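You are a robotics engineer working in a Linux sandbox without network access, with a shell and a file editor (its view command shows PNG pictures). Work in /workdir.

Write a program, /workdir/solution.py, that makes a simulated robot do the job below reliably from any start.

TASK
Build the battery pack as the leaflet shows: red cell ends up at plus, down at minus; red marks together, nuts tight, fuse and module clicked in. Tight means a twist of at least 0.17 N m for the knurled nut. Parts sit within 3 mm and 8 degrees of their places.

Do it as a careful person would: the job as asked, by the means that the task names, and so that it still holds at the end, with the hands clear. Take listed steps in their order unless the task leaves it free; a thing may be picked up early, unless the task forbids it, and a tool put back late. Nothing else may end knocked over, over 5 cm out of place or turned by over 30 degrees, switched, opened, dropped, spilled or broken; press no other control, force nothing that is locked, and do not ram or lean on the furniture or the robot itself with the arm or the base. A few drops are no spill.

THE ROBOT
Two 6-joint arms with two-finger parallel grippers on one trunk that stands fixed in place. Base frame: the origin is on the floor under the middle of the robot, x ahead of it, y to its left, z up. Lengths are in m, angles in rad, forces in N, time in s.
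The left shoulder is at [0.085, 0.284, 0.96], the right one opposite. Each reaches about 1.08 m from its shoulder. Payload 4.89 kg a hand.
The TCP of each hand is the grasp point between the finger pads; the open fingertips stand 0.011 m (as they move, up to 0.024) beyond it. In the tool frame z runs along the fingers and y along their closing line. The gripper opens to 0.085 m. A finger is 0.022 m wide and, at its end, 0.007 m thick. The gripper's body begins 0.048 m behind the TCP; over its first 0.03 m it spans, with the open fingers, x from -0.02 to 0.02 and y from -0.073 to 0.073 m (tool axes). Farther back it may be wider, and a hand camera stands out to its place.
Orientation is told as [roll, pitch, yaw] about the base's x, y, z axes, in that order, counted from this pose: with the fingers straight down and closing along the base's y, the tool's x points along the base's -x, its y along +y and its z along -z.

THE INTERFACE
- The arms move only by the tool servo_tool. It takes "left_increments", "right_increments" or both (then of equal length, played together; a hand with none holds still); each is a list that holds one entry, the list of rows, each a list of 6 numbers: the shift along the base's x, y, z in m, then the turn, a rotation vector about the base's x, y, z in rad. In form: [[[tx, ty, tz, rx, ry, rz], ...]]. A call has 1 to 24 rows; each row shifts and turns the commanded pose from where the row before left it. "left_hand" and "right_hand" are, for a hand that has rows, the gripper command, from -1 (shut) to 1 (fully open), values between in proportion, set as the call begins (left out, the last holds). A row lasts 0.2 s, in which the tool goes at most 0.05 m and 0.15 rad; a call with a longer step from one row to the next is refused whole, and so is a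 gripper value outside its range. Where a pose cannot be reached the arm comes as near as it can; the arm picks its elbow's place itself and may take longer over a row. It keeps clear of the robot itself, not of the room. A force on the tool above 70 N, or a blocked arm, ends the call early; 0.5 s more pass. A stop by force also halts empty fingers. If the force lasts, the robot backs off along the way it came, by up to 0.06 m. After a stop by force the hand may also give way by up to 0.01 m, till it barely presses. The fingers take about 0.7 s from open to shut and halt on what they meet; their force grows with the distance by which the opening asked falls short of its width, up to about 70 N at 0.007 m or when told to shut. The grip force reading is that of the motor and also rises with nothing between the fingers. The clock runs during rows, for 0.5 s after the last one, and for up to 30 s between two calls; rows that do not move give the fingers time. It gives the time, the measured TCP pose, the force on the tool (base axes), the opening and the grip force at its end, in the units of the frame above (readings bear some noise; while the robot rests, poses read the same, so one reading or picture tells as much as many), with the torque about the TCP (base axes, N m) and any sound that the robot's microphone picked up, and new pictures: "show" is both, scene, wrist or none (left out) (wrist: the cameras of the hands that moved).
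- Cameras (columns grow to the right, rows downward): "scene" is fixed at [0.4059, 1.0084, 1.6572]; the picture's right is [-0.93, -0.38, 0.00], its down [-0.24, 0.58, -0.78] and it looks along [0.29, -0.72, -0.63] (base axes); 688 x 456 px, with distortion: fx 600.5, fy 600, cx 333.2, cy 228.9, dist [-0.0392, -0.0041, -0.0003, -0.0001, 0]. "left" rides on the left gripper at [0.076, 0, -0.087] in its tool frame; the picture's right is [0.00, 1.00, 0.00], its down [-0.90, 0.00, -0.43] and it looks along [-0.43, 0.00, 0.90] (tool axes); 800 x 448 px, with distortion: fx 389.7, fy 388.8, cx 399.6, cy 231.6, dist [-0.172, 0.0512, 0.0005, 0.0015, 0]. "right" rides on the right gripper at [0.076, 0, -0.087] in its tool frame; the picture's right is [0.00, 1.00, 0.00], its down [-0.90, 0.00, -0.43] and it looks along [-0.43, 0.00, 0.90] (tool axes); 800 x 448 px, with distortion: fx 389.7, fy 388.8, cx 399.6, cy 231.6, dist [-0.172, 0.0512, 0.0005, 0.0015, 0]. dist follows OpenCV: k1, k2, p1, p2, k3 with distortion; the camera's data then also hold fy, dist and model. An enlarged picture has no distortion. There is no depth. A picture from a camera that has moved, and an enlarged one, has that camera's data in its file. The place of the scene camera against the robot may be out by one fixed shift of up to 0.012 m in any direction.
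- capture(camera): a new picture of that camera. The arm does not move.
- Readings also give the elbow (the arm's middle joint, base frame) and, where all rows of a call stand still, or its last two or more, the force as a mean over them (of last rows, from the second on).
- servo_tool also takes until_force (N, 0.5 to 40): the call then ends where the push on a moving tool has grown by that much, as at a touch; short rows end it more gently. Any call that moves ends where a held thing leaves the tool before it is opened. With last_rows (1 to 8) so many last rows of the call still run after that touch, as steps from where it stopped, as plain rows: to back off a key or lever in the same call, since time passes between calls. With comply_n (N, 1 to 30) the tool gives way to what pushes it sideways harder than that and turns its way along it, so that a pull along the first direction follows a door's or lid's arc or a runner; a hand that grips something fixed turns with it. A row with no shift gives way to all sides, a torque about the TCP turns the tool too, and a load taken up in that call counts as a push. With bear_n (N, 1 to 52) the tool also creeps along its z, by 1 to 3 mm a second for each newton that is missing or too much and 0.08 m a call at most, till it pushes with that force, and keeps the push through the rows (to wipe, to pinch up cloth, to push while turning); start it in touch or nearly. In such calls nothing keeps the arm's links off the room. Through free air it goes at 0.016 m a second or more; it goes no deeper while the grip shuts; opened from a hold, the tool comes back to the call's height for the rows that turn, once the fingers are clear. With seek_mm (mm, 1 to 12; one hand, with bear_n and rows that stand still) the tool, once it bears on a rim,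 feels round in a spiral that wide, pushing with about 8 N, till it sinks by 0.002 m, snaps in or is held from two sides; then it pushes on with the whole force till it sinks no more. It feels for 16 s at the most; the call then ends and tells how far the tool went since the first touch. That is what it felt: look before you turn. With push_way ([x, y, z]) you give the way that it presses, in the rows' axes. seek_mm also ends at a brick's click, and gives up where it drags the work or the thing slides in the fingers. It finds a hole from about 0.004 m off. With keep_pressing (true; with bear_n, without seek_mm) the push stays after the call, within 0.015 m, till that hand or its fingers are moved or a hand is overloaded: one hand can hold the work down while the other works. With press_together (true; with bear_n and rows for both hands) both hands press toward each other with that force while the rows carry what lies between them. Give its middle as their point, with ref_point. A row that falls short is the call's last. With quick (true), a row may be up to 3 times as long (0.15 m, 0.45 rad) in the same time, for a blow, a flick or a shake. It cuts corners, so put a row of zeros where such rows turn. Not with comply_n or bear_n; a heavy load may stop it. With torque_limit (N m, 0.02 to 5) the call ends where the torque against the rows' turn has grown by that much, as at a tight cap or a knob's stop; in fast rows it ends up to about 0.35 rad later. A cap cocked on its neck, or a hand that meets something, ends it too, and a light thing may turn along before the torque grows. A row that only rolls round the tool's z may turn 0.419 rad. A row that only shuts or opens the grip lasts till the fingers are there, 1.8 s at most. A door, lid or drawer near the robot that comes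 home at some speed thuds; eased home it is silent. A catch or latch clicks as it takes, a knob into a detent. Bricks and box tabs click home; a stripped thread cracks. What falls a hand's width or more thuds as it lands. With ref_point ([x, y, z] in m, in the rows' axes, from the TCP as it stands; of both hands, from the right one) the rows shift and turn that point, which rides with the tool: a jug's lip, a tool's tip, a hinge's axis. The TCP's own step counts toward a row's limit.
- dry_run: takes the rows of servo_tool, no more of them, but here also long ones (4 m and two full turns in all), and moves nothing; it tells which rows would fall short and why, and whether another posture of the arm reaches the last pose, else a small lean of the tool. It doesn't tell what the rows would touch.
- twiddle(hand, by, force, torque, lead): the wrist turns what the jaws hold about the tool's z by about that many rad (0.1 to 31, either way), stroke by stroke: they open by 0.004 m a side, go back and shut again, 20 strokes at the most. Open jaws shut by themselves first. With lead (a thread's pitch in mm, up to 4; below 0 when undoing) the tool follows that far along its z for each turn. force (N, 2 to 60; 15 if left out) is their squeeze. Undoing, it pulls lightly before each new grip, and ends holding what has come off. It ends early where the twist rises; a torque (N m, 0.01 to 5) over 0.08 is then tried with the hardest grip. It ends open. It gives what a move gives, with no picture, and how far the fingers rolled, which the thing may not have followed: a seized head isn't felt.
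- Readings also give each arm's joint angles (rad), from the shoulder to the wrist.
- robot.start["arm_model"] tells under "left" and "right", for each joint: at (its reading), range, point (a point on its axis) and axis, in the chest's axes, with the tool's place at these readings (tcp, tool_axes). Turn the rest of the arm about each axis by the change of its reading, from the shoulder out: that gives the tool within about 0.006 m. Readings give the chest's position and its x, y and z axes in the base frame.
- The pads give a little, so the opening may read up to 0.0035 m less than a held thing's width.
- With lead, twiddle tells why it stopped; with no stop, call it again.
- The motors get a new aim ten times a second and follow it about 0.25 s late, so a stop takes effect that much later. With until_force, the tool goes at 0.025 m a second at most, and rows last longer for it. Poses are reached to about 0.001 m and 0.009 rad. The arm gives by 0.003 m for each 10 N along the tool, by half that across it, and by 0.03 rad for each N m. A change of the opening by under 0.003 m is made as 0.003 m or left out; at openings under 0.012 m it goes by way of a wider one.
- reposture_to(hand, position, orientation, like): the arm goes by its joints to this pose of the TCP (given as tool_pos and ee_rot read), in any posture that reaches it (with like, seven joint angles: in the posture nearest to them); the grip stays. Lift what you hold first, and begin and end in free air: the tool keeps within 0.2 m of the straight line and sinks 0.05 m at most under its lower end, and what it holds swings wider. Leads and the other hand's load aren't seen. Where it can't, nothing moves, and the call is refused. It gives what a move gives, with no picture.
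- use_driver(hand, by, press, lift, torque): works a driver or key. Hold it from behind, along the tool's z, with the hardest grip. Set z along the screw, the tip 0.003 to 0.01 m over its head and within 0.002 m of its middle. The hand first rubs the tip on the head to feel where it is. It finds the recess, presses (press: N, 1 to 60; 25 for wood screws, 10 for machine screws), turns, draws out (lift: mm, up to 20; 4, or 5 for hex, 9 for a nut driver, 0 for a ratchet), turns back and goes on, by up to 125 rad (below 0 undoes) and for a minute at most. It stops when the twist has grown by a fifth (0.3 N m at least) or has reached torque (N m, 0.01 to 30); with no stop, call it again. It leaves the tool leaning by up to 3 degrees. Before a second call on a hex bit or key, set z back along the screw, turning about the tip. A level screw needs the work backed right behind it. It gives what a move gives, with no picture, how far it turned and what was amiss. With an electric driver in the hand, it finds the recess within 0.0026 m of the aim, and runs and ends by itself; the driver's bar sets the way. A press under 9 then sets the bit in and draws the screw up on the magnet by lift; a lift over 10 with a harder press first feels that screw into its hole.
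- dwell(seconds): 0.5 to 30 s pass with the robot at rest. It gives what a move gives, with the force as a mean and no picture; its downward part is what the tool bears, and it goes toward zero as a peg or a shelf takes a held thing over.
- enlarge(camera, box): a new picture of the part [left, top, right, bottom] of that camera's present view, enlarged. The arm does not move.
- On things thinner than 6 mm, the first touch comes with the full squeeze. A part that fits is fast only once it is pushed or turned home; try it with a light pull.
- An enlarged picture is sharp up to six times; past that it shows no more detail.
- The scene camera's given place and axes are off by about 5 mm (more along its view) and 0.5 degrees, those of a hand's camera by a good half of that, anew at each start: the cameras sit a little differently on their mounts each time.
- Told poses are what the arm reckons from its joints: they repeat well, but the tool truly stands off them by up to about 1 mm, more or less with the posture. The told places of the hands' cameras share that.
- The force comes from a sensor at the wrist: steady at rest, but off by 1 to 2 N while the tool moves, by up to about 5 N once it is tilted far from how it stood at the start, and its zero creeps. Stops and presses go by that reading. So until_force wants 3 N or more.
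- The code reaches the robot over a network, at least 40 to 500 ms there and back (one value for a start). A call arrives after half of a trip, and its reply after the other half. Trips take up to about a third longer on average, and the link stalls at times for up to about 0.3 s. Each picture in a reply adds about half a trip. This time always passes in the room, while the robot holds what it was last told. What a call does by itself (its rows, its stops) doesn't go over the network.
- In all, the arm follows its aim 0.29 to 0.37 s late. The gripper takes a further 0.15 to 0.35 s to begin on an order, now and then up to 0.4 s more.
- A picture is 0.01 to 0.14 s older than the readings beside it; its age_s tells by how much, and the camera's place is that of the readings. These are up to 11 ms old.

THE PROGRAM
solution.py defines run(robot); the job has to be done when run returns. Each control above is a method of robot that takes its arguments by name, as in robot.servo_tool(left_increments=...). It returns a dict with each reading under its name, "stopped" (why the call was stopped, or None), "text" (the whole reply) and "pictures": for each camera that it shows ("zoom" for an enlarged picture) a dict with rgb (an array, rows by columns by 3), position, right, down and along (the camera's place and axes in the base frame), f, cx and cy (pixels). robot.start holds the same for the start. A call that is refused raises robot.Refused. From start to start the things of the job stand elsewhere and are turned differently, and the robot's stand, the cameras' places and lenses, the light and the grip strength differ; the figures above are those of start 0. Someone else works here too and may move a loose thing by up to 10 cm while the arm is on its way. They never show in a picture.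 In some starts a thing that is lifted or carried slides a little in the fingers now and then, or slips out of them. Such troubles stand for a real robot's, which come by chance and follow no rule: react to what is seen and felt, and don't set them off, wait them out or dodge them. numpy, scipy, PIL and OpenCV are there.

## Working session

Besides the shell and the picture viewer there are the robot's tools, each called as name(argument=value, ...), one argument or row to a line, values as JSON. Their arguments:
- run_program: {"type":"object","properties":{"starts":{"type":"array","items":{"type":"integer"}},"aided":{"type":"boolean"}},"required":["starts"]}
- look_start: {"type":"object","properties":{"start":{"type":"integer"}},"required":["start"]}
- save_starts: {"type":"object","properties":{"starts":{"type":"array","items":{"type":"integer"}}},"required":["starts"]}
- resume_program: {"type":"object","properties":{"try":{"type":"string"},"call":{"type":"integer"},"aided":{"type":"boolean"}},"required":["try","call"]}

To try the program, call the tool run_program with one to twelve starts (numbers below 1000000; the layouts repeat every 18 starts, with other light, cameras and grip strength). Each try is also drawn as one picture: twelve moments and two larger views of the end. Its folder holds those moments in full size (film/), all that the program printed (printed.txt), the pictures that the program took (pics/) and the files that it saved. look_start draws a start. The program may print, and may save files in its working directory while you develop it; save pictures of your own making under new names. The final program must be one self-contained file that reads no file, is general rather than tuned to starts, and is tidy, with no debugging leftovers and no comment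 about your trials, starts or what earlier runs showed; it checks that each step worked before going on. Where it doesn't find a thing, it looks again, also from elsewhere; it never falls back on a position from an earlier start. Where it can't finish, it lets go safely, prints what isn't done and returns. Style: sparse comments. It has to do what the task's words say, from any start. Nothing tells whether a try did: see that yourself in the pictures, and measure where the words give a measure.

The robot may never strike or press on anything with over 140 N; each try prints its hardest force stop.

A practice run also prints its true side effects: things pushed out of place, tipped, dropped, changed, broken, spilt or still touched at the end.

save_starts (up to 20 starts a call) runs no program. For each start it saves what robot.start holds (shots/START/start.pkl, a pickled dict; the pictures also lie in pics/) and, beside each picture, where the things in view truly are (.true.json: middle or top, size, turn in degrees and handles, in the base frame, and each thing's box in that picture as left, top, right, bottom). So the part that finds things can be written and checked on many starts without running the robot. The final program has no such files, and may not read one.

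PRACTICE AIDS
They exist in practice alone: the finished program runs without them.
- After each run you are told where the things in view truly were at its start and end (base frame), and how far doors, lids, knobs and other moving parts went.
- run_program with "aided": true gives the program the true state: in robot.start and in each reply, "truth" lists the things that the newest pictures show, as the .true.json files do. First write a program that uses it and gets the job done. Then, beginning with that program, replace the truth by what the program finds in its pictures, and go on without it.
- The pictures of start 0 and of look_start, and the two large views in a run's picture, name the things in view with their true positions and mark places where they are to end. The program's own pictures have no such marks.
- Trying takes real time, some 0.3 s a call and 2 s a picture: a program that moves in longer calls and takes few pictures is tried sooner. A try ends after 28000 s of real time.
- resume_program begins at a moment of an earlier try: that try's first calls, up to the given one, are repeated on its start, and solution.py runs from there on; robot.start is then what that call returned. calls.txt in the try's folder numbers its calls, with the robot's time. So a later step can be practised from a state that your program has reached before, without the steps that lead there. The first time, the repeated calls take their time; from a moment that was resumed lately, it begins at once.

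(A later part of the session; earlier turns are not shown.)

```bash
cd /workdir && cat src/60_job.py
```

```text
# ---------------------------------------------------------------- handling

Seat = namedtuple('Seat', 'label part pose rims short')
SQUEEZE, ATTEMPTS = 8, 6
SEATED, NUT_GRIP, NUT_TORQUE, PLUG_FORCE = 2.2 * MM, 1.2 * MM, 0.25, 50


def seats(plus_columns):
    """The leaflet's steps. rims: the heights over its seat at which a part must find its way in. short: how early it may be let go."""
    def seat(label, part, x, y, z, rims, short, over=np.eye(4)):
        return Seat(label, part, shift(x * MM, y * MM, z * MM) @ over, np.array(rims) * MM, short * MM)

    cells = [seat(f'cell at x {x}, y {y}', CELL, x, y, 11, [24], 4, np.eye(4) if y in plus_columns else FLIPPED)
             for y in COLUMNS[::-1] for x in ROWS]
    return (cells + [seat(f'sleeve at y {y}', SLEEVE, 0, y, 13, [60], 40) for y in STUDS] + [seat('spacer', SPACER, 0, 0, 26, [34, 20], 15)]
            + [seat(f'guard at x {x}', GUARD, x, 0, 11, [24], 16) for x in SLOTS] + [seat('contact plate', PLATE, 0, 0, 46, [14], 0)]
            + [seat(f'nut at y {y}', NUT, 0, y, 57, [9], 9) for y in STUDS]
            + [seat('fuse', FUSE, 0, 21, 66, [12], 7), seat('module', MODULE, 0, -19, 66, [12], 7)])


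class Job(Bench):
    clicked = visited = False

    def endings(self, planner, seat):
        """The grabs that suit the seat. A nut is tipped a little where no upright hand reaches its stud."""
        goal = self.pack @ seat.pose
        if seat.part is not NUT:
            def blind(grab):
                return (goal @ grab.twin @ grab.hold.pose @ grab.arm.mount)[2, 2] > -0.45

            return {key: grab._replace(cost=grab.cost + BLIND_COST * blind(grab)) for key, grab in planner.grabs(goal, None, (3, 2), seat.short).items()}
        outward = min((goal[:3, 3] - arm.base for arm in self.arms), key=np.linalg.norm)
        for tilt in (0, 3, 4.5, 6):
            tip = turn(unit(np.cross(outward, Z)), tilt)
            grabs = {key: grab._replace(twin=tip @ grab.twin) for key, grab in planner.grabs(goal @ tip, HOLDS[NUT][:2], (3, 2), seat.short).items()
                     if grab.arm.solve(raised(goal @ tip @ grab.twin @ grab.hold.pose, HOVER))[1] < 2}
            if grabs:
                break
        return grabs

    def choose(self, seat, things):
        """Of these loose parts the one that is easiest to bring to the seat, and the first leg of its way."""
        options = []
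        for relaying, spare in ((False, False), (True, False), (True, True)):
            for thing in things:
                planner = Planner(seat.part, self.arms, self.pack, self.terrain(thing))
                short = max(seat.short * (distance(thing.pose, self.pack @ seat.pose) < 0.015), 1.2 * MM)
                start = planner.grabs(thing.pose, HOLDS[seat.part] + SPARE_HOLDS[seat.part] * spare, (7, 3.5, 2)[:2 + spare], short)
                end = self.endings(planner, seat) if start else {}
                leg = planner.relay(start, end, thing.pose[:3, 3]) if relaying and end else planner.link(start, end, None)
                if leg:
                    options.append((leg, thing, planner))
            if any(relaying or option[0].cost < BLIND_COST for option in options):
                return min(options, key=lambda option: option[0].cost)

    def lift_for(self, tool, cloud, least, without):
        return max(self.terrain(without).rise(apply(tool, cloud), WIDE) + HEADROOM, least)

    def close_on(self, arm, thing, hold):
        arm.set_opening(hold.width - SQUEEZE)
        note('closed', arm.opening, arm.read('grasp_force'), arm.read('force'))
        if not hold.width - 4.5 < arm.opening < hold.width + 2:
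            raise Trouble(f'the fingers missed the {thing.part.name}')
        arm.held, arm.hold, arm.grasp = thing, hold, inverse(arm.pose) @ thing.pose
        arm.grasp = shift(y=(inverse(hold.pose) - arm.grasp)[1, 3]) @ arm.grasp

    def pick(self, thing, grab):
        arm, hold = grab.arm, grab.hold
        thing.pose = thing.pose @ grab.twin
        lift = self.lift_for(thing.pose @ hold.pose, hand_cloud(OPEN, round(hold.width)), HOVER, thing)
        self.go(arm, raised(thing.pose @ hold.pose, lift))
        if not self.confirm(thing, arm.look()):
            raise Trouble(f'the {thing.part.name} is not where it was')
        tool = raised(thing.pose @ hold.pose, grab.short)
        arm.follow([raised(tool, lift - grab.short)] * 2, grab.opening)
        if arm.feel(tool):
            note('touched', between(arm.pose, tool) / MM)
            if distance(arm.pose, tool) > 4 * MM:
                raise Trouble(f'the fingers met something on the way to the {thing.part.name}')
            arm.line(raised(arm.pose, 1.5 * MM))
        self.close_on(arm, thing, hold)
        arm.line(raised(arm.pose, self.lift_for(arm.pose, arm.cloud(), 0.02, thing)), 0.02)

    def regard(self, arm, view, others=()):
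        """Measures how the held part sits in the fingers, where it may have slid."""
        part, tool = arm.held.part, arm.pose
        pose, quality = in_fingers(part, tool, arm.grasp, view, others)
        note('  regard', quality, between(arm.grasp, inverse(tool) @ pose) / MM)
        if quality < 0.25:
            raise Trouble(f'the {part.name} is not in the fingers as it was')
        arm.grasp = inverse(tool) @ pose

    def hand_over(self, giver, taker, meeting):
        a, b, thing = giver.arm, taker.arm, giver.arm.held
        terrain = self.terrain()
        if distance(a.pose, b.pose) > 0.2 and b.side * (b.pose - meeting.pose)[1, 3] < 0.22:
            self.park(b)
        a.travel(a.route(meeting.pose @ inverse(a.grasp), terrain, b))
        thing.pose = a.pose @ a.grasp @ meeting.twin
        b.travel(b.route(thing.pose @ taker.hold.pose @ shift(z=-0.06), terrain, a))
        others = [(finger_pieces(a.opening * MM), a.pose)]
        thing.pose, quality = fit(thing.part.pieces, thing.pose, [b.look()], (3, 3, 3, 3, 3, 3), 5 * MM, others=others)
        note('handover', round(quality, 2), between(a.pose @ a.grasp @ meeting.twin, thing.pose) / MM)
        if quality < 0.25:
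            raise Trouble(f'the {thing.part.name} is not in the fingers as it was')
        tool = thing.pose @ taker.hold.pose
        b.follow([tool @ shift(z=-0.06)] * 2, taker.hold.width + 2 * PASSING_GAP)
        if b.feel(tool) and distance(b.pose, tool) > 3 * MM:
            raise Trouble('the hands met')
        self.close_on(b, thing, taker.hold)
        a.held = None
        a.set_opening(giver.hold.width + 2 * PASSING_GAP)
        a.line(a.pose @ shift(z=-0.08))

    def locate_pack(self, view, pack, others=()):
        """Where the pack is as this picture has it; by the contact plate once that is on."""
        part, place = next((entry for entry in self.built if entry[0] is PLATE), (HOLDER, np.eye(4)))
        others = [*others, *[(built.pieces, pack @ pose) for built, pose in self.built if built is not part]]
        pose, quality = track(part.pieces, pack @ place, [view], (1.2, 1.2, 0.7, 0.1, 0.1, 0.3), others=others)
        note('pack', round(quality, 2), between(self.pack @ place, pose) / MM)
        backed = quality > 0.55 and quality * len(outline(part.pieces, pose, view, others)[0]) > 50
        return pose @ inverse(place) if backed else pack

    def align(self, grab, seat):
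        """Brings the held part just over its seat. Gives the tool's pose with the part home."""
        arm, thing, pack = grab.arm, grab.arm.held, self.pack
        home = pack @ seat.pose @ grab.twin @ inverse(arm.grasp)
        lift = self.lift_for(home, np.vstack([arm.cloud(), hand_cloud(OPEN, round(grab.hold.width))]), HOVER, thing)
        self.go(arm, raised(home, lift))
        for height in (lift, seat.rims[0] + 4 * MM):
            if height < lift and arm.feel(raised(home, height)):
                raise Trouble(f'the {thing.part.name} met something on its way down')
            view = arm.look()
            self.regard(arm, view, self.fixed())
            if thing.part is NUT:
                square = inverse(grab.hold.pose)
                if angle(arm.grasp[:3, 2], square[:3, 2]) > 6:
                    raise Trouble('the nut sits askew in the fingers')
                arm.grasp = shift(*(arm.grasp - square)[:3, 3]) @ square
            pack = self.locate_pack(view, pack, [(thing.part.pieces, arm.pose @ arm.grasp)])
            home = pack @ seat.pose @ grab.twin @ inverse(arm.grasp)
            arm.settle(raised(home, height))
        note('aligned', between(arm.pose, raised(home, height)) / MM)
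        return home

    def sink(self, arm, home, seat, depth):
        """Lowers the held part till it is this far from home, feeling for the way in wherever it bears on a rim."""
        past_rims = seat.rims[-1] - 5 * MM
        for _ in range(3):
            arm.feel(raised(arm.aim, depth - between(home, arm.pose)[2] - 3.5 * MM * (not depth)), 10, step=0.004)
            note('sunk', depth / MM, between(home, arm.pose) / MM, arm.read('force'), arm.read('torque') * 10)
            height = before = between(home, arm.pose)[2]
            if height > depth + 2.5 * MM:
                height = between(home, arm.push(10, comply_n=2)[0])[2]
            if height > max(before - 2 * MM, depth + 2.5 * MM, past_rims):
                height = between(home, arm.push(8, seek_mm=3)[0])[2]
                note('seek', between(home, arm.pose) / MM)
            if height < max(depth + 2.5 * MM, min(depth + 6 * MM, past_rims)):
                return
            if height > before - 2 * MM:
                break
        raise Trouble(f'the {arm.held.part.name} does not go in')

    def release(self, arm, opening):
        thing = arm.held
        thing.pose, arm.held = arm.pose @ arm.grasp, None
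        arm.set_opening(opening)
        arm.line(raised(arm.pose, self.lift_for(arm.pose, hand_cloud(OPEN, round(opening)), 0.04, None)), 0.02)

    def sighting(self, seat, view):
        """The pose of the part on or over its seat, in the pack's frame; None if the picture does not show it there."""
        part, views = seat.part, [view]
        pack = self.locate_pack(view, self.pack, [(part.pieces, self.pack @ seat.pose)])
        others = [(HOLDER.pieces, pack)] + [(built.pieces, pack @ pose) for built, pose in self.built]
        offsets = np.arange(-1.2 * MM, seat.rims[0] + 3 * MM, 0.4 * MM)[:, None] * Z
        pose = scan(part.pieces, pack @ seat.pose, views, offsets, others)[1]
        if part is CELL:
            top = pose[:3, 3] + circle(0, 0, 7.5, 34) * MM
            red_up = sample(colour_map(view, 'red'), view.project(top)).mean() > 0.3
            pose = pose if red_up == (pose[2, 2] > 0) else pose @ FLIPPED
        pose, quality = fit(part.pieces, pose, views, (0.5, 0.5, 3, 2, 2, 1), 1.5 * MM, others=others)
        worth = likeness(part, pose, quality, views, others)
        note('seated', round(quality, 2), round(worth, 2), between(pack @ seat.pose, pose) / MM)
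        return inverse(pack) @ pose if worth > (0.35 if part.probes else 0.25) else None

    def inspect(self, seat):
        """Like sighting, from other sides."""
        looming = Thing(seat.part, raised(self.pack @ seat.pose, seat.rims[0]))
        self.loose.append(looming)
        views = self.close_ups(apply(self.pack, seat.pose[:3, 3]) + 0.02 * Z, 0.09, 2, looming)
        self.loose.remove(looming)
        return next((pose for view in views if (pose := self.sighting(seat, view)) is not None), None)

    def press(self, seat, force):
        """Presses a part down with the shut fingertips. Gives how far above its seat it stays."""
        top = apply(self.pack, np.r_[seat.pose[:2, 3], apply(seat.pose, seat.part.cloud)[:, 2].max()])
        stands = []
        for arm, yaw, lean in itertools.product(self.arms, range(0, 360, 90), (0, 8, -8, 16, -16)):
            tool = pointing(top, yaw, lean) @ shift(-8 * MM * np.sign(lean), 0, -fingertip(0))
            stands.append((arm.solve(raised(tool, HOVER))[1] + abs(lean) / 8 + 5 * distance(arm.pose, tool)
                           + np.linalg.norm(between(arm.pose, tool)[3:]) / 10, arm, tool))
        _, arm, tool = min(stands, key=lambda stand: stand[0])
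        self.go(arm, raised(tool, HOVER))
        arm.set_opening(0)
        arm.feel(raised(tool, -3 * MM), 5)
        note('press touch', between(tool, arm.pose) / MM, arm.read('force'))
        loaded, _ = arm.push(force, 2 + force // 5, comply_n=2)
        note('pressed', between(tool, loaded) / MM)
        arm.line(raised(tool, HOVER), 0.02)
        return between(tool, loaded)[2]

    def start_thread(self, arm):
        """Presses the held nut onto its stud and gives it a first turn about its own axis."""
        arm.feel(raised(arm.aim, -6 * MM), 4, step=0.003)
        arm.line(raised(arm.pose, -1.5 * MM))
        arm.held = None
        stopped = arm.roll(1, None, 8, shift(*arm.grasp[:2, 3]), torque_limit=0.1)
        note('first stroke', arm.grasp[:3, 3] / MM, arm.read('force'), arm.read('torque') * 1000, arm.opening, stopped)

    def draw_tight(self, arm, width, idle):
        """Turns the gripped nut on in small steps. True once the wrist feels the full twist."""
        for _ in range(30):
            twist = arm.read('torque')[2] - idle
            note('  twist', twist * 1000, arm.roll_left(arm.pose, 1), arm.opening, arm.read('grasp_force'), arm.read('force'))
            if twist > NUT_TORQUE or arm.roll_left(arm.aim, 1) < 3:
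                return twist > NUT_TORQUE
            arm.play([arm.aim, arm.aim @ turn(Z, 6 if twist < NUT_TORQUE / 2 else 3)], width - SQUEEZE)
        return False

    def screw_down(self, arm, grip, width, quick_strokes):
        for stroke in range(quick_strokes + 8):
            arm.roll(-1, width + 5)
            arm.follow([raised(grip, 1.5 * MM), grip])
            idle = arm.read('torque')[2]
            squeeze, step = (3, 23) if stroke < quick_strokes else (4, 8)
            met = arm.roll(1, width - squeeze, step, torque_limit=0.1)
            note('stroke', between(grip, arm.pose)[:3] / MM, arm.read('force'), arm.read('torque') * 1000, idle * 1000, arm.opening, arm.read('grasp_force'), arm.roll_left(arm.pose, 1), met)
            if arm.opening < width - 2:
                raise Trouble('the nut is not on its stud')
            if met and self.draw_tight(arm, width, idle):
                arm.set_opening(width + 5)
                note('released', (arm.read('torque')[2] - idle) * 1000)
                return arm.line(raised(arm.pose, HOVER), 0.02)
        raise Trouble('the nut does not come tight')

    def wound_back(self, grab, seat):
        """The same grab on a nut, with the wrist rolled back for a full stroke."""
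        wound = turn(Z, -grab.arm.roll_left(self.pack @ seat.pose @ grab.twin @ grab.hold.pose, -1))
        return grab._replace(twin=grab.twin @ grab.hold.pose @ wound @ inverse(grab.hold.pose))

    def retighten(self, seat):
        grabs = self.endings(Planner(NUT, self.arms, self.pack, Terrain(self.pack, self.fixed())), seat)
        if not grabs:
            raise Trouble('the nut is out of reach')
        grab = self.wound_back(min(grabs.values(), key=lambda grab: grab.cost), seat)
        arm, place = grab.arm, raised(seat.pose, NUT_GRIP) @ grab.twin @ grab.hold.pose
        self.go(arm, raised(self.pack @ place, HOVER - NUT_GRIP))
        grip = self.locate_pack(arm.look(), self.pack) @ place
        if arm.feel(grip, opening=grab.hold.width + 5):
            raise Trouble('the fingers met something on the way to the nut')
        self.screw_down(arm, grip, grab.hold.width, 0)

    def install(self, grab, seat):
        arm, thing, width = grab.arm, grab.arm.held, grab.hold.width
        if seat.part is NUT:
            grab = self.wound_back(grab, seat)
        self.visited = True
        home = self.align(grab, seat)
        if seat.part is NUT:
            self.sink(arm, home, seat, 5.3 * MM)
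            grip = raised(home @ arm.grasp @ grab.hold.pose, NUT_GRIP)
            self.start_thread(arm)
            self.screw_down(arm, grip, width, 5)
        elif seat.part in PLUGS:
            self.sink(arm, home, seat, 7.5 * MM)
            loaded, heard = arm.push(PLUG_FORCE, 12, comply_n=3)
            note('plugged', between(home, loaded) / MM, heard)
            if between(home, loaded)[2] > 5 * MM and not heard:
                raise Trouble(f'the {seat.part.name} does not go in')
            self.clicked = bool(heard)
            self.release(arm, width + 4)
        else:
            self.sink(arm, home, seat, grab.short)
            self.release(arm, grab.opening)
        self.loose.remove(thing)
        return arm

    def set_down(self, grab, goal):
        arm, thing = grab.arm, grab.arm.held
        tool = goal @ grab.twin @ inverse(arm.grasp)
        lift = self.lift_for(tool, np.vstack([arm.cloud(), hand_cloud(OPEN, round(grab.hold.width))]), HOVER, thing)
        self.go(arm, raised(tool, lift))
        self.regard(arm, arm.look())
        tool = goal @ grab.twin @ inverse(arm.grasp)
        arm.line(raised(tool, lift))
        arm.feel(raised(tool, -3 * MM))
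        note('set down', between(tool, arm.pose) / MM)
        if between(tool, arm.pose)[2] > 5 * MM:
            raise Trouble(f'the {thing.part.name} met something on its way down')
        self.release(arm, grab.opening)
        if not self.confirm(thing, arm.look()):
            raise Trouble(f'the {thing.part.name} did not stay where it was put')

    def push_clear(self, things):
        """Pushes one of these parts to where the fingers have room for it."""
        shoves = [(shove, thing) for thing in things if (shove := Planner(thing.part, self.arms, self.pack, self.terrain(thing)).shove(thing.pose))]
        if not shoves:
            raise Trouble(f'the {things[0].part.name} lies where no hand can take it')
        (_, arm, start, end), thing = min(shoves, key=lambda entry: entry[0].cost)
        note('shove', show(thing.pose), arm.name, show(start), show(end))
        self.go(arm, raised(start, self.lift_for(start, hand_cloud(OPEN, 0), HOVER, None)))
        arm.set_opening(0)
        if arm.feel(start):
            raise Trouble(f'the fingers met something on the way to the {thing.part.name}')
        arm.feel(end, 6)
        note('shoved', between(end, arm.pose) / MM, arm.read('force'))
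        arm.line(shift(*3 * MM * unit(between(end, start)[:3])) @ arm.pose)
        arm.line(raised(arm.pose, self.lift_for(arm.pose, hand_cloud(OPEN, 0), HOVER, None)), 0.02)

    def bring(self, seat, things):
        """Takes one of these parts to the seat, setting it down on the way if need be. Gives the arm that did so."""
        for _ in range(6):
            if not things:
                raise Trouble(f'no {seat.part.name} was found')
            choice = self.choose(seat, things)
            if choice is None:
                self.push_clear(things)
                self.survey(lost=seat.part)
                things = self.lying(seat.part)
                continue
            leg, thing, planner = choice
            note('plan', seat.label, show(thing.pose), round(leg.cost, 2), [(g.arm.name, g.hold.lean, g.opening, round(g.short / MM, 1)) for g in leg.grabs],
                 leg.goal is not None and show(leg.goal))
            self.pick(thing, leg.grabs[0])
            for giver, taker in zip(leg.grabs, leg.grabs[1:]):
                if giver.arm is not taker.arm:
                    self.hand_over(giver, taker, planner.meeting(giver, taker))
            if leg.goal is None:
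                return self.install(leg.grabs[-1], seat)
            self.set_down(leg.grabs[-1], leg.goal)
            things = [thing]
        raise Trouble(f'the {seat.part.name} cannot be turned the right way')

    def back_off(self, arm):
        if distance(arm.pose, self.other(arm).pose) < 0.07 and arm.held is None:
            arm.line(arm.pose @ shift(z=-0.08))
        elif (lift := self.lift_for(arm.pose, arm.cloud(), 0, None)) > 0:
            arm.line(raised(arm.pose, max(lift, 0.02)), 0.01)

    def put_aside(self, arm):
        """Sets what the hand holds on an open stretch of the mat."""
        thing = arm.held
        planner = Planner(thing.part, [arm], self.pack, self.terrain())
        poses = list(planner.free_poses(arm.pose[:3, 3]))
        ways = [(grab.cost, pose @ grab.twin @ inverse(arm.grasp)) for pose in poses for grab in planner.grabs(pose, [arm.hold]).values()]
        upright = shift(*(poses[0] @ inverse(arm.grasp))[:3, 3] - arm.pose[:3, 3]) @ arm.pose
        tool = min(ways, key=lambda way: way[0])[1] if ways else arm.within_reach(upright)
        self.go(arm, raised(tool, self.lift_for(tool, arm.cloud(), HOVER, None)))
        arm.feel(raised(tool, -0.03))
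        self.release(arm, arm.hold.width + 14)

    def let_go(self):
        """Empties both hands safely, wherever they were stopped."""
        for arm in self.arms:
            if arm.held and (arm.opening < max(arm.hold.width - 4.5, 1) or arm.held is self.other(arm).held):
                arm.held = None
        for arm in sorted(self.arms, key=lambda arm: arm.held is not None):
            if arm.held is None and arm.opening < OPEN - 3:
                arm.set_opening(arm.opening + 6)
            self.back_off(arm)
            if arm.held:
                self.put_aside(arm)

    def is_home(self, seat, pose):
        """Whether the part seen at this pose sits as it should, after a press if it stands high or cannot be judged by eye."""
        if pose[2, 2] * seat.pose[2, 2] < 0:
            return False
        height = pose[2, 3] - seat.pose[2, 3]
        unsure = seat.part is GUARD or seat.part in PLUGS and not self.clicked
        if seat.part not in PLAIN and (unsure or height > SEATED):
            height = self.press(seat, PLUG_FORCE if seat.part in PLUGS else 12)
        return height < SEATED

    def attempt(self, seat, again):
        strays = []
        if again:
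            self.let_go()
            self.surveyed = self.clicked = False
            pose = self.inspect(seat) if self.visited else None
            if pose is not None and seat.part is NUT:
                self.retighten(seat)
                pose = self.inspect(seat)
            if pose is not None and self.is_home(seat, pose):
                return
            strays = [] if pose is None else [Thing(seat.part, self.pack @ pose)]
        if not self.surveyed:
            self.survey(strays, seat.part if again else None)
        arm = self.bring(seat, strays or self.lying(seat.part))
        pose = self.sighting(seat, arm.look())
        if pose is None:
            pose = self.inspect(seat)
        if pose is None or not self.is_home(seat, pose):
            raise Trouble(f'the {seat.part.name} does not sit in its place')

    def achieve(self, seat):
        self.visited = False
        persist(f'putting in the {seat.label}', ATTEMPTS, lambda again: self.attempt(seat, again))
        self.built.append((seat.part, seat.pose))

    def prepare(self):
        for arm in self.arms:
            if arm.opening < OPEN - 3:
                arm.set_opening(OPEN)
        self.find_holder()
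        for arm in self.arms:
            self.calibrate(arm)

    def withdraw(self):
        self.let_go()
        for arm in self.arms:
            self.park(arm)


def persist(label, attempts, step):
    for count in range(attempts):
        try:
            return step(count > 0)
        except Trouble as trouble:
            print(f'While {label}: {trouble}.')
    raise Trouble(f'Gave up {label}.')


def run(robot):
    job = Job(robot)
    try:
        try:
            persist('finding the holder', 3, lambda again: job.prepare())
            for seat in seats(job.plus_columns):
                job.achieve(seat)
        finally:
            persist('clearing the hands', 3, lambda again: job.withdraw())
    except Trouble as trouble:
        print(trouble)
    undone = [seat.label for seat in seats(job.plus_columns)[len(job.built):]]
    print('Not done: ' + '; '.join(undone) + '.' if undone else 'The battery pack is built.')
```

```bash
cd /workdir; cat full.sh dev.sh lg.sh build.py; cat harness.py; ls; ls runs | tail -30
```

```text
#!/bin/bash
# solution.py = the real run() with notes and checkpoints
cat > /workdir/solution.py <<F
import sys; sys.path.insert(0,'/workdir')
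import harness
def run(robot):
    harness.STATE['record']=True
    harness.whole(robot)
F
cd /workdir && python3 -c "import harness"
#!/bin/bash
# dev.sh CKPATH UPTO : solution.py that goes on from a checkpoint
cat > /workdir/solution.py <<F
import sys; sys.path.insert(0,'/workdir')
from harness import *
def run(robot):
    job=restore(robot,'/workdir/runs/$1')
    try:
        for seat in seats(job.plus_columns)[len(job.built):$2]:
            job.achieve(seat); checkpoint(job)
    except Trouble as e: note('TROUBLE',e)
    finally: timing()
F
cd /workdir && python3 -c "import harness"
#!/bin/bash
# lg.sh RUN FROM TO : log lines of these calls; lg.sh RUN : events
d=$(ls -d /workdir/runs/$1 2>/dev/null || ls -d /workdir/runs/$1*); f=$d/notes.txt; [ -f $f ] || f=$d/printed.txt
if [ -z "$2" ]; then grep -E "TROUBLE|INJECTED|seek|on pack|shove|crack|thud" $f | sed -E 's/ +/ /g; s/; the commanded pose.*//; s/putting in the //; s/the (left|right) arm was stopped: stopped in//' | cut -c1-130
else awk -v a=$2 -v b=$3 '{n=substr($1,2)+0} n>=a && n<=b' $f | sed -E 's/ +/ /g' | cut -c1-190; fi
"""src/*.py -> final.py (notes stripped); with argument 'go' also -> solution.py"""
import ast, glob, sys, shutil, builtins
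text=''.join(open(f).read() for f in sorted(glob.glob('/workdir/src/[0-9]*.py')))
drop=set()
for n in ast.walk(ast.parse(text)):
    if isinstance(n,ast.Expr) and isinstance(n.value,ast.Call) and getattr(n.value.func,'id','')=='note':
        drop|=set(range(n.lineno,n.end_lineno+1))
text=''.join(l for i,l in enumerate(text.splitlines(True),1) if i not in drop)
tree=ast.parse(text)
open('/workdir/final.py','w').write(text)
loads={n.id for n in ast.walk(tree) if isinstance(n,ast.Name) and isinstance(n.ctx,ast.Load)}|{n.attr for n in ast.walk(tree) if isinstance(n,ast.Attribute) and isinstance(n.ctx,ast.Load)}
stores={n.id for n in ast.walk(tree) if isinstance(n,ast.Name) and isinstance(n.ctx,ast.Store)}|{n.name for n in ast.walk(tree) if isinstance(n,(ast.FunctionDef,ast.ClassDef,ast.ExceptHandler)) and n.name}|{a.arg for n in ast.walk(tree) if isinstance(n,ast.arguments) for a in n.args+n.kwonlyargs+[x for x in (n.vararg,n.kwarg) if x]}|{(a.asname or a.name) for n in ast.walk(tree) if isinstance(n,(ast.Import,ast.ImportFrom)) for a in n.names}
names={n.id for n in ast.walk(tree) if isinstance(n,ast.Name) and isinstance(n.ctx,ast.Load)}
print('undefined:',names-stores-set(dir(builtins)))
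print('never used:',stores-loads-{'_','run','__init__','again'})
for f in ast.walk(tree):
    if isinstance(f,ast.FunctionDef):
        l={n.id for n in ast.walk(f) if isinstance(n,ast.Name) and isinstance(n.ctx,ast.Load)}
        s={n.id for n in ast.walk(f) if isinstance(n,ast.Name) and isinstance(n.ctx,ast.Store)}|{a.arg for a in f.args.args}
        if s-l-{'_','self'}: print('unused in',f.name,s-l-{'_','self'})
print(len(text.splitlines()),'lines; longest',max(map(len,text.splitlines())))
if sys.argv[1:]==['go']: shutil.copy('/workdir/final.py','/workdir/solution.py')
"""dev only: loads src, gives note/show, checkpoints"""
import glob, pickle, copyreg, time, sys, os, traceback
import numpy as np
for f in sorted(glob.glob('/workdir/src/[0-9]*.py')): exec(compile(open(f).read(), f, 'exec'))
np.set_printoptions(precision=1,suppress=True,linewidth=250)
Piece.slack=.0005
STATE={'calls':0,'t':0,'pics':0}
def fmt(x):
    if isinstance(x,(float,np.floating)): return f'{x:.2f}'
    if isinstance(x,(list,tuple)): return '('+' '.join(map(fmt,x))+')'
    return str(x)
def note(*a):
    line=' '.join([f"[{STATE['calls']} {STATE['t']:.0f}s]",*map(fmt,a)])
    if '/runs/' in os.getcwd() or 'workdir' not in os.getcwd():
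        with open('notes.txt','a') as f: f.write(line+'\n')
    else: print(line,flush=True)
def show(p): return '%.4f,%.4f,%.4f/%.0f/%.0f'%(*p[:3,3],angle(p[:3,2],Z),heading(p[:3,2] if abs(p[2,2])<.95 else p[:3,0]))
PARTS={p.name:p for p in KIT}
def part_named(n): return PARTS[n]
copyreg.pickle(Part,lambda p:(part_named,(p.name,)))
_call=Link.call
def call(self,control,**kw):
    r=_call(self,control,**kw); STATE['calls']+=1; STATE['t']=r.get('t',STATE['t'])
    extra={k:v for k,v in r.items() if 'sound' in k or 'hear' in k}
    if extra and any(extra.values()): note('SOUND',extra)
    elif any(w in r.get('text','') for w in ('click','thud','crack','sound')): note('TEXT',odd_text(r))
    return r
Link.call=call
def checkpoint(job,label=''):
    robot,reading=job.link.robot,job.link.reading; job.link.robot=None; job.link.reading={k:v for k,v in reading.items() if k!='pictures'}
    pickle.dump((job,dict(STATE)),open(f"ck{STATE['calls']}.pkl",'wb')); job.link.robot,job.link.reading=robot,reading
    note('CHECKPOINT',label)
def restore(robot,path):
    job,st=pickle.load(open(path,'rb')); STATE.update(st); job.link.robot=robot
    if robot:
        job.link.reading.update(robot.start)
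        for arm in job.arms: arm.aim=arm.pose
    return job

def _view_state(v): return {k:x for k,x in v.__dict__.items() if k not in('smooth','maps')}
def _view_set(v,d): v.__dict__.update(d); v.smooth=cv2.GaussianBlur(v.rgb.astype(np.float32),(0,0),0.8); v.maps={}
View.__getstate__=_view_state; View.__setstate__=_view_set
_fit=fit
def fit(pieces,guess,views,spread,*a,**k):
    r=_fit(pieces,guess,views,spread,*a,**k)
    caller=sys._getframe(1)
    if caller.f_code.co_name=='track': caller=sys._getframe(2)
    if STATE.get('record') and '/src/3' not in caller.f_code.co_filename:
        os.makedirs('fits',exist_ok=True); name=next((p.name for p in [*KIT,HOLDER] if p.pieces is pieces),'other')
        n=len(glob.glob(f"fits/{STATE['calls']:04d}_*"))
        pickle.dump((name,pieces,guess,views,spread,a,k,r),open(f"fits/{STATE['calls']:04d}_{n}_{caller.f_code.co_name}_{name}.pkl",'wb'))
    return r
REAL={}
_call2=Link.call
def call2(self,control,**kw):
    t=time.time(); t0=STATE['t']; r=_call2(self,control,**kw); e=REAL.setdefault(control,[0,0,0]); e[0]+=1; e[1]+=time.time()-t; e[2]+=STATE['t']-t0; return r
Link.call=call2
def timing(): note('REAL',{k:[round(x) for x in v] for k,v in REAL.items()},'cpu',round(time.process_time()))

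def odd_text(reply): return ' | '.join(l for l in reply['text'].splitlines() if l and not l.startswith(('left_','right_','chest','t:','stopped')))[:500]
_regard=Job.regard
def regard(self,arm,view,others=()):
    try: _regard(self,arm,view,others)
    finally:
        if STATE.get('zoom') and arm.held.part not in (CELL,PLATE):
            pose=arm.pose@arm.grasp; v=arm.look_at(apply(pose,arm.held.part.cloud)); os.makedirs('fits',exist_ok=True)
            pickle.dump((arm.held.part.name,arm.held.part.pieces,pose,[v],(1.5,.5,1.5,1,2,1),(1.5*MM,arm.pose[:3,:3]),{},(pose,0)),open(f"fits/{STATE['calls']:04d}_z_{arm.held.part.name}.pkl",'wb'))
Job.regard=regard

def whole(robot):
    achieve,prepare=Job.achieve,Job.prepare
    def a(job,seat): achieve(job,seat); checkpoint(job,seat.label)
    def p(job): prepare(job); checkpoint(job,'prepared')
    Job.achieve,Job.prepare=a,p
    try: run(robot)
    finally: timing()
_persist=persist
def persist(label,attempts,step):
    def s(again):
        try: return step(again)
        except Trouble as e: note('TROUBLE',label,e); raise
    return _persist(label,attempts,s)

def inject(plan,seed):
    """drops parts on purpose on their way to the seat. plan: {seat index: (low, high) share of the way}"""
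    rng=np.random.default_rng(seed); align=Job.align
    def a(job,grab,seat):
        k=len(job.built)
        if k in plan:
            low,high=plan.pop(k); arm=grab.arm; home=job.pack@seat.pose@grab.twin@inverse(arm.grasp); travel=Arm.travel
            def t(self,poses):
                if self is not arm or poses is None: return travel(self,poses)
                Arm.travel=travel
                d=np.array([np.linalg.norm((p@arm.grasp-job.pack)[:2,3]) for p in poses]); want=rng.uniform(low,high)
                n=max(int(np.argmin(np.abs(d-want))),0); self.follow(poses[:n+1]); note('INJECTED drop',seat.label,show(inverse(job.pack)@self.pose@self.grasp))
                self.set_opening(self.hold.width+10); self.set_opening(max(self.hold.width-8,0)); raise Trouble('injected')
            Arm.travel=t
        return align(job,grab,seat)
    Job.align=a
__pycache__
bp.py
build.py
corr1.pkl
data
dev.py
dev.sh
final.py
fits
full.sh
harness.py
kin.py
lab.py
lg.sh
m1.py
m2.py
m3.py
mkdata.py
mont.py
pics
rect.py
runs
sf.py
shots
solution.py
src
start0
t1.py
t10.py
t11.py
t12.py
t13.py
t14.py
t15.py
t16.py
t17.py
t18.py
t19.py
t2.py
t20.py
t21.py
t22.py
t23.py
t24.py
t25.py
t26.py
t27.py
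t28.py
t29.py
t3.py
t30.py
t31.py
t32.py
t33.py
t4.py
t5.py
t6.py
t7.py
t8.py
t9.py
tsurvey.py
012_start1
013_start1
014_start1
015_start4
015_start9
016_start9
017_start9
018_start9
019_start9
020_start4
021_start16
022_start17
022_start5
022_start6
023_start18
023_start21
023_start24
023_start35
024_start19
024_start20
024_start25
024_start26
024_start28
024_start29
024_start30
024_start31
024_start32
024_start33
024_start34
024_start39
```

```bash
cd /workdir && cat lab.py t31.py tsurvey.py sf.py; df -h . | tail -1; free -m
```

```text
import pickle, glob, json, sys, time
from harness import *
from PIL import Image
from scipy.optimize import least_squares
np.set_printoptions(precision=4,suppress=True,linewidth=200)
def draw(view, items, scale=1):
    im=cv2.resize(view.rgb,None,fx=scale,fy=scale,interpolation=cv2.INTER_CUBIC)
    for pieces,pose in items:
        pts,n,i=outline(pieces,pose,view)
        if len(pts):
            for u,v in (view.project(apply(pose,pts))+.5)*scale-.5:
                cv2.circle(im,(int(u*16),int(v*16)),16,(0,255,255),-1,cv2.LINE_AA,4)
    return im
def sheet(ims,cols,path='/workdir/pics/a.png',width=None,rot=True):
    h,w=ims[0].shape[:2]
    if width: h=int(h*width/w); w=width
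    ims=[cv2.resize(i[::-1,::-1] if rot else i,(w,h),interpolation=cv2.INTER_AREA) for i in ims]
    while len(ims)%cols: ims.append(ims[0]*0)
    Image.fromarray(np.vstack([np.hstack(ims[i:i+cols]) for i in range(0,len(ims),cols)])).save(path)
def bundle(build, dims, pose, hv, corr, free_cam=True, free_pose=(0,1,2,3,4,5), reaches=(5,4,3,2,1.5,1,.7,.5,.5)):
    """dims dict refined along with pose and camera corrections"""
    names=list(dims); hands=sorted({h for h,v in hv}) if free_cam else []
    for reach in reaches:
        pieces=build(**dims)
        for h,v in hv: v.pose=v.told@corr[h]
        found=[match(pieces,pose,v,reach*MM) for h,v in hv]
        # derivative of contour points wrt dims through nearest vertices
        dP=[]
        for n in names:
            p2=build(**{**dims,n:dims[n]+1e-2}); row=[]
            for f in found:
                D=np.zeros_like(f[0])
                for i in np.unique(f[4]):
                    m=f[4]==i; V=pieces[i].points; dV=(p2[i].points-V)/1e-2
                    A=np.c_[V,np.ones(len(V))]; coef=np.linalg.lstsq(A,dV,rcond=1e-9)[0]
                    D[m]=np.c_[f[0][m],np.ones(m.sum())]@coef
                row.append(D)
            dP.append(row)
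        fp=list(free_pose)
        def unpack(x):
            s=np.zeros(6); s[fp]=x[:len(fp)]*1e-3
            c={h:corr[h]@nudge(np.eye(4),x[len(fp)+6*i:len(fp)+6*i+6]*1e-3) for i,h in enumerate(hands)}
            return nudge(pose,s),{**corr,**c},x[len(fp)+6*len(hands):]
        def res(x):
            P,c,dd=unpack(x); o=[]
            for k,((h,v),f) in enumerate(zip(hv,found)):
                pts=f[0]+sum(d*dP[j][k] for j,d in enumerate(dd)) if len(dd) else f[0]
                o.append(misses(P,v,(pts,f[1],f[2]),v.told@c[h])*f[3]/MM)
            return np.concatenate(o+[x*0.02])
        r=least_squares(res,np.zeros(len(fp)+6*len(hands)+len(names)),loss='cauchy',f_scale=max(reach*.2,.12),max_nfev=15)
        pose,corr,dd=unpack(r.x); dims={n:dims[n]+d for n,d in zip(names,dd)}
    for h,v in hv: v.pose=v.told@corr[h]
    print('median miss mm',np.median(np.abs(r.fun)).round(3),'pos',pose[:3,3],'rot',np.degrees(Rotation.from_matrix(pose[:3,:3]).as_rotvec()).round(2),{n:round(float(d),2) for n,d in dims.items()})
    return dims,pose,corr
def shape(build,dims,items,reaches=(1.5,1,.7,.5,.4,.4),prior=.3):
    """items: [(views,pose)] each with a free pose; dims shared"""
    names=list(dims); poses=[p for v,p in items]
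    for reach in reaches:
        pieces=build(**dims); found=[[match(pieces,p,v,reach*MM) for v in vs] for (vs,_),p in zip(items,poses)]
        def deriv(n,f):
            p2=build(**{**dims,n:dims[n]+1e-2}); D=np.zeros_like(f[0])
            for i in np.unique(f[4]):
                m=f[4]==i; V=pieces[i].points; dV=(p2[i].points-V)/1e-2
                D[m]=np.c_[f[0][m],np.ones(m.sum())]@np.linalg.lstsq(np.c_[V,np.ones(len(V))],dV,rcond=1e-9)[0]
            return D
        dP=[[np.array([deriv(n,f) for n in names]) for f in fs] for fs in found]
        def res(x):
            o=[]
            for k,((vs,_),p) in enumerate(zip(items,poses)):
                P=nudge(p,x[len(names)+6*k:][:6]*1e-3*[1,1,1,20,20,20])
                for v,f,D in zip(vs,found[k],dP[k]): o.append(misses(P,v,(f[0]+np.tensordot(x[:len(names)],D,1),f[1],f[2]))*f[3]/MM)
            return np.concatenate(o+[x*prior*.3])
        r=least_squares(res,np.zeros(len(names)+6*len(items)),loss='cauchy',f_scale=max(reach*.2,.08),max_nfev=12)
        dims={n:dims[n]+d for n,d in zip(names,r.x)}; poses=[nudge(p,r.x[len(names)+6*k:][:6]*1e-3*[1,1,1,20,20,20]) for k,p in enumerate(poses)]
    print('median',np.median(np.abs(r.fun)).round(3),{n:round(float(d),2) for n,d in dims.items()},[(between(a[1],p)/MM) for a,p in zip(items,poses)])
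    return dims,poses
def load_view(path,arm,opening):
    """a picture of a run, as the arm would have made it: (view, tool pose)"""
    pic=json.load(open(path+'.json')); pic=pic.get('camera',pic) if isinstance(pic.get('camera'),dict) else pic
    pic['rgb']=np.array(Image.open(path+'.png').convert('RGB')); pic['position']=np.array(pic['position'])+arm.bias
    for k in('right','along','down'): pic[k]=np.array(pic[k])
    v=View(pic,arm.correction); tool=v.told@inverse(arm.mount); v.blockers=[(finger_pieces(opening*MM),tool)]
    return v,tool
def last_ck(run,built=None):
    for c in sorted(glob.glob(f'runs/{run}/ck*.pkl'),key=lambda f:int(f.split('ck')[-1][:-4]))[::-1]:
        job=restore(None,c)
        if built is None or len(job.built)==built: return job
def topview(job,centre,half=.15,extra=(),scale=2):
    t=Terrain(job.pack,job.things()+list(extra)); h=t.maps[TIGHT]; i,j=((np.array(centre[:2])-t.corner)/MM).astype(int); n=int(half/MM)
    im=np.clip((h[max(i-n,0):i+n,j-n:j+n]-.735)/.13,0,1)**.5
    return cv2.resize(cv2.applyColorMap((im*255).astype(np.uint8),cv2.COLORMAP_TURBO)[...,::-1],None,fx=scale,fy=scale,interpolation=cv2.INTER_NEAREST)
from lab import *
import re
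def load(run,first,last,job):
    vs=[]
    for f in sorted(glob.glob(f'runs/{run}/pics/*.png')):
        n=int(os.path.basename(f)[:3]); h=f[:-4].split('_')[-1]
        if first<=n<=last and h in HANDS: vs.append(load_view(f[:-4],job.arms[HANDS.index(h)],85.2)[0])
    return vs
if __name__=='__main__':
    job=last_ck('023_start21'); print(len(job.built))
    fs=[os.path.basename(f) for f in sorted(glob.glob('runs/023_start21/pics/*.png'))]; print(fs[-16:])
    n=int(fs[-3][:3]); views=load('023_start21',n-9,n,job); job.loose=[]; t=time.time()
    job.find_coloured(views); print([(t.part.name,show(t.pose)) for t in job.loose],time.time()-t)
"""offline survey test on data/s*.pkl"""
from lab import *
import harness
NAMES={'battery cell':CELL,'nylon sleeve':SLEEVE,'knurled nut':NUT,'cell spacer':SPACER,'contact plate':PLATE,'side guard':GUARD}
class B(Bench):
    def __init__(s,pack): s.pack=pack; s.arms=[]; s.loose=[]; s.built=[]
    def close_ups(s,*a): return []
log=[]
harness.note=lambda *a: log.append(a) if a[0]=='spot' else None
_rec=harness.recognise
def rec(part,*a):
    r=_rec(part,*a); W[part.name]=min([w for w,_ in r],default=0); return r
harness.recognise=rec
for s in sys.argv[1:]:
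    views,pack,truth=pickle.load(open(f'data/s{s}.pkl','rb')); b=B(pack); t=time.time(); W={}; log.clear()
    b.find_coloured(views); t1=time.time(); b.find_plain(views)
    def err(th):
        c=[np.array(t['centre']) for t in truth if NAMES.get(t['name']) is th.part]
        return min((np.linalg.norm((x-th.pose[:3,3])[:2]) for x in c),default=0)*1000
    print(s,'missing',[p.name for p in KIT for _ in range(b.missing(p))],'worst',{k:round(float(w),2) for k,w in W.items()},'off',[(th.part.name,round(err(th))) for th in b.loose if err(th)>3],
          'tilts',[(th.part.name,round(min(angle(th.pose[:3,2],Z)%90,90-angle(th.pose[:3,2],Z)%90))) for th in b.loose if 3<angle(th.pose[:3,2],Z)%90<87],f'{t1-t:.0f}+{time.time()-t1:.0f}s',flush=True)
"""sf.py [-r] files: overlay of recorded fits (-r: refit with present code)"""
from lab import *
def crop(view,pieces,pose,size=400,pad=1.25,found=True):
    px=view.project(apply(pose,np.vstack([p.points for p in pieces]))); px=np.clip(px,0,view.size); c=(px.min(0)+px.max(0))/2; h=max((px.max(0)-px.min(0)).max()/2*pad,25)
    k=size/2/h; M=np.array([[k,0,size/2-k*c[0]],[0,k,size/2-k*c[1]]])
    im=cv2.warpAffine(view.rgb,M,(size,size),flags=cv2.INTER_CUBIC)
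    im=(255*(im/255.)**.75).astype(np.uint8)
    f=match(pieces,pose,view,0.7*MM) if found else [[]]
    if len(f[0]):
        ok=(np.abs(misses(pose,view,f))<max(.39*MM,1.04*view.pixel_size(pose[:3,3])))&(f[3]>.5)
        for (u,v),g in zip(view.project(apply(pose,f[0]))@M[:,:2].T+M[:,2],ok): cv2.circle(im,(int(u*16),int(v*16)),18,(0,255,255) if g else (255,0,255),-1,cv2.LINE_AA,4)
    return im
if __name__=='__main__':
    a=sys.argv[1:]; refit='-r' in a; ims=[]
    size=next((int(x[2:]) for x in a if x.startswith('-s')),400)
    for f in [x for x in a if x[0]!='-']:
        name,pieces,guess,views,spread,ar,k,(pose,q)=pickle.load(open(f,'rb'))
        if refit:
            pieces={**PARTS,'holder':HOLDER}[name].pieces if name!='other' else pieces
            pose,q=fit(pieces,guess,views,spread,*ar,**k)
        print(os.path.basename(f),round(q,2),between(guess,pose)/MM)
        ims+=[crop(v,pieces,pose,size) for v in views]
    sheet(ims,min(len(ims),1600//size))
/dev/vda        252G  7.1G   75G   9% /
               total        used        free      shared  buff/cache   available
Mem:            3984         355        3638          13         220        3628
Swap:              0           0           0
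```

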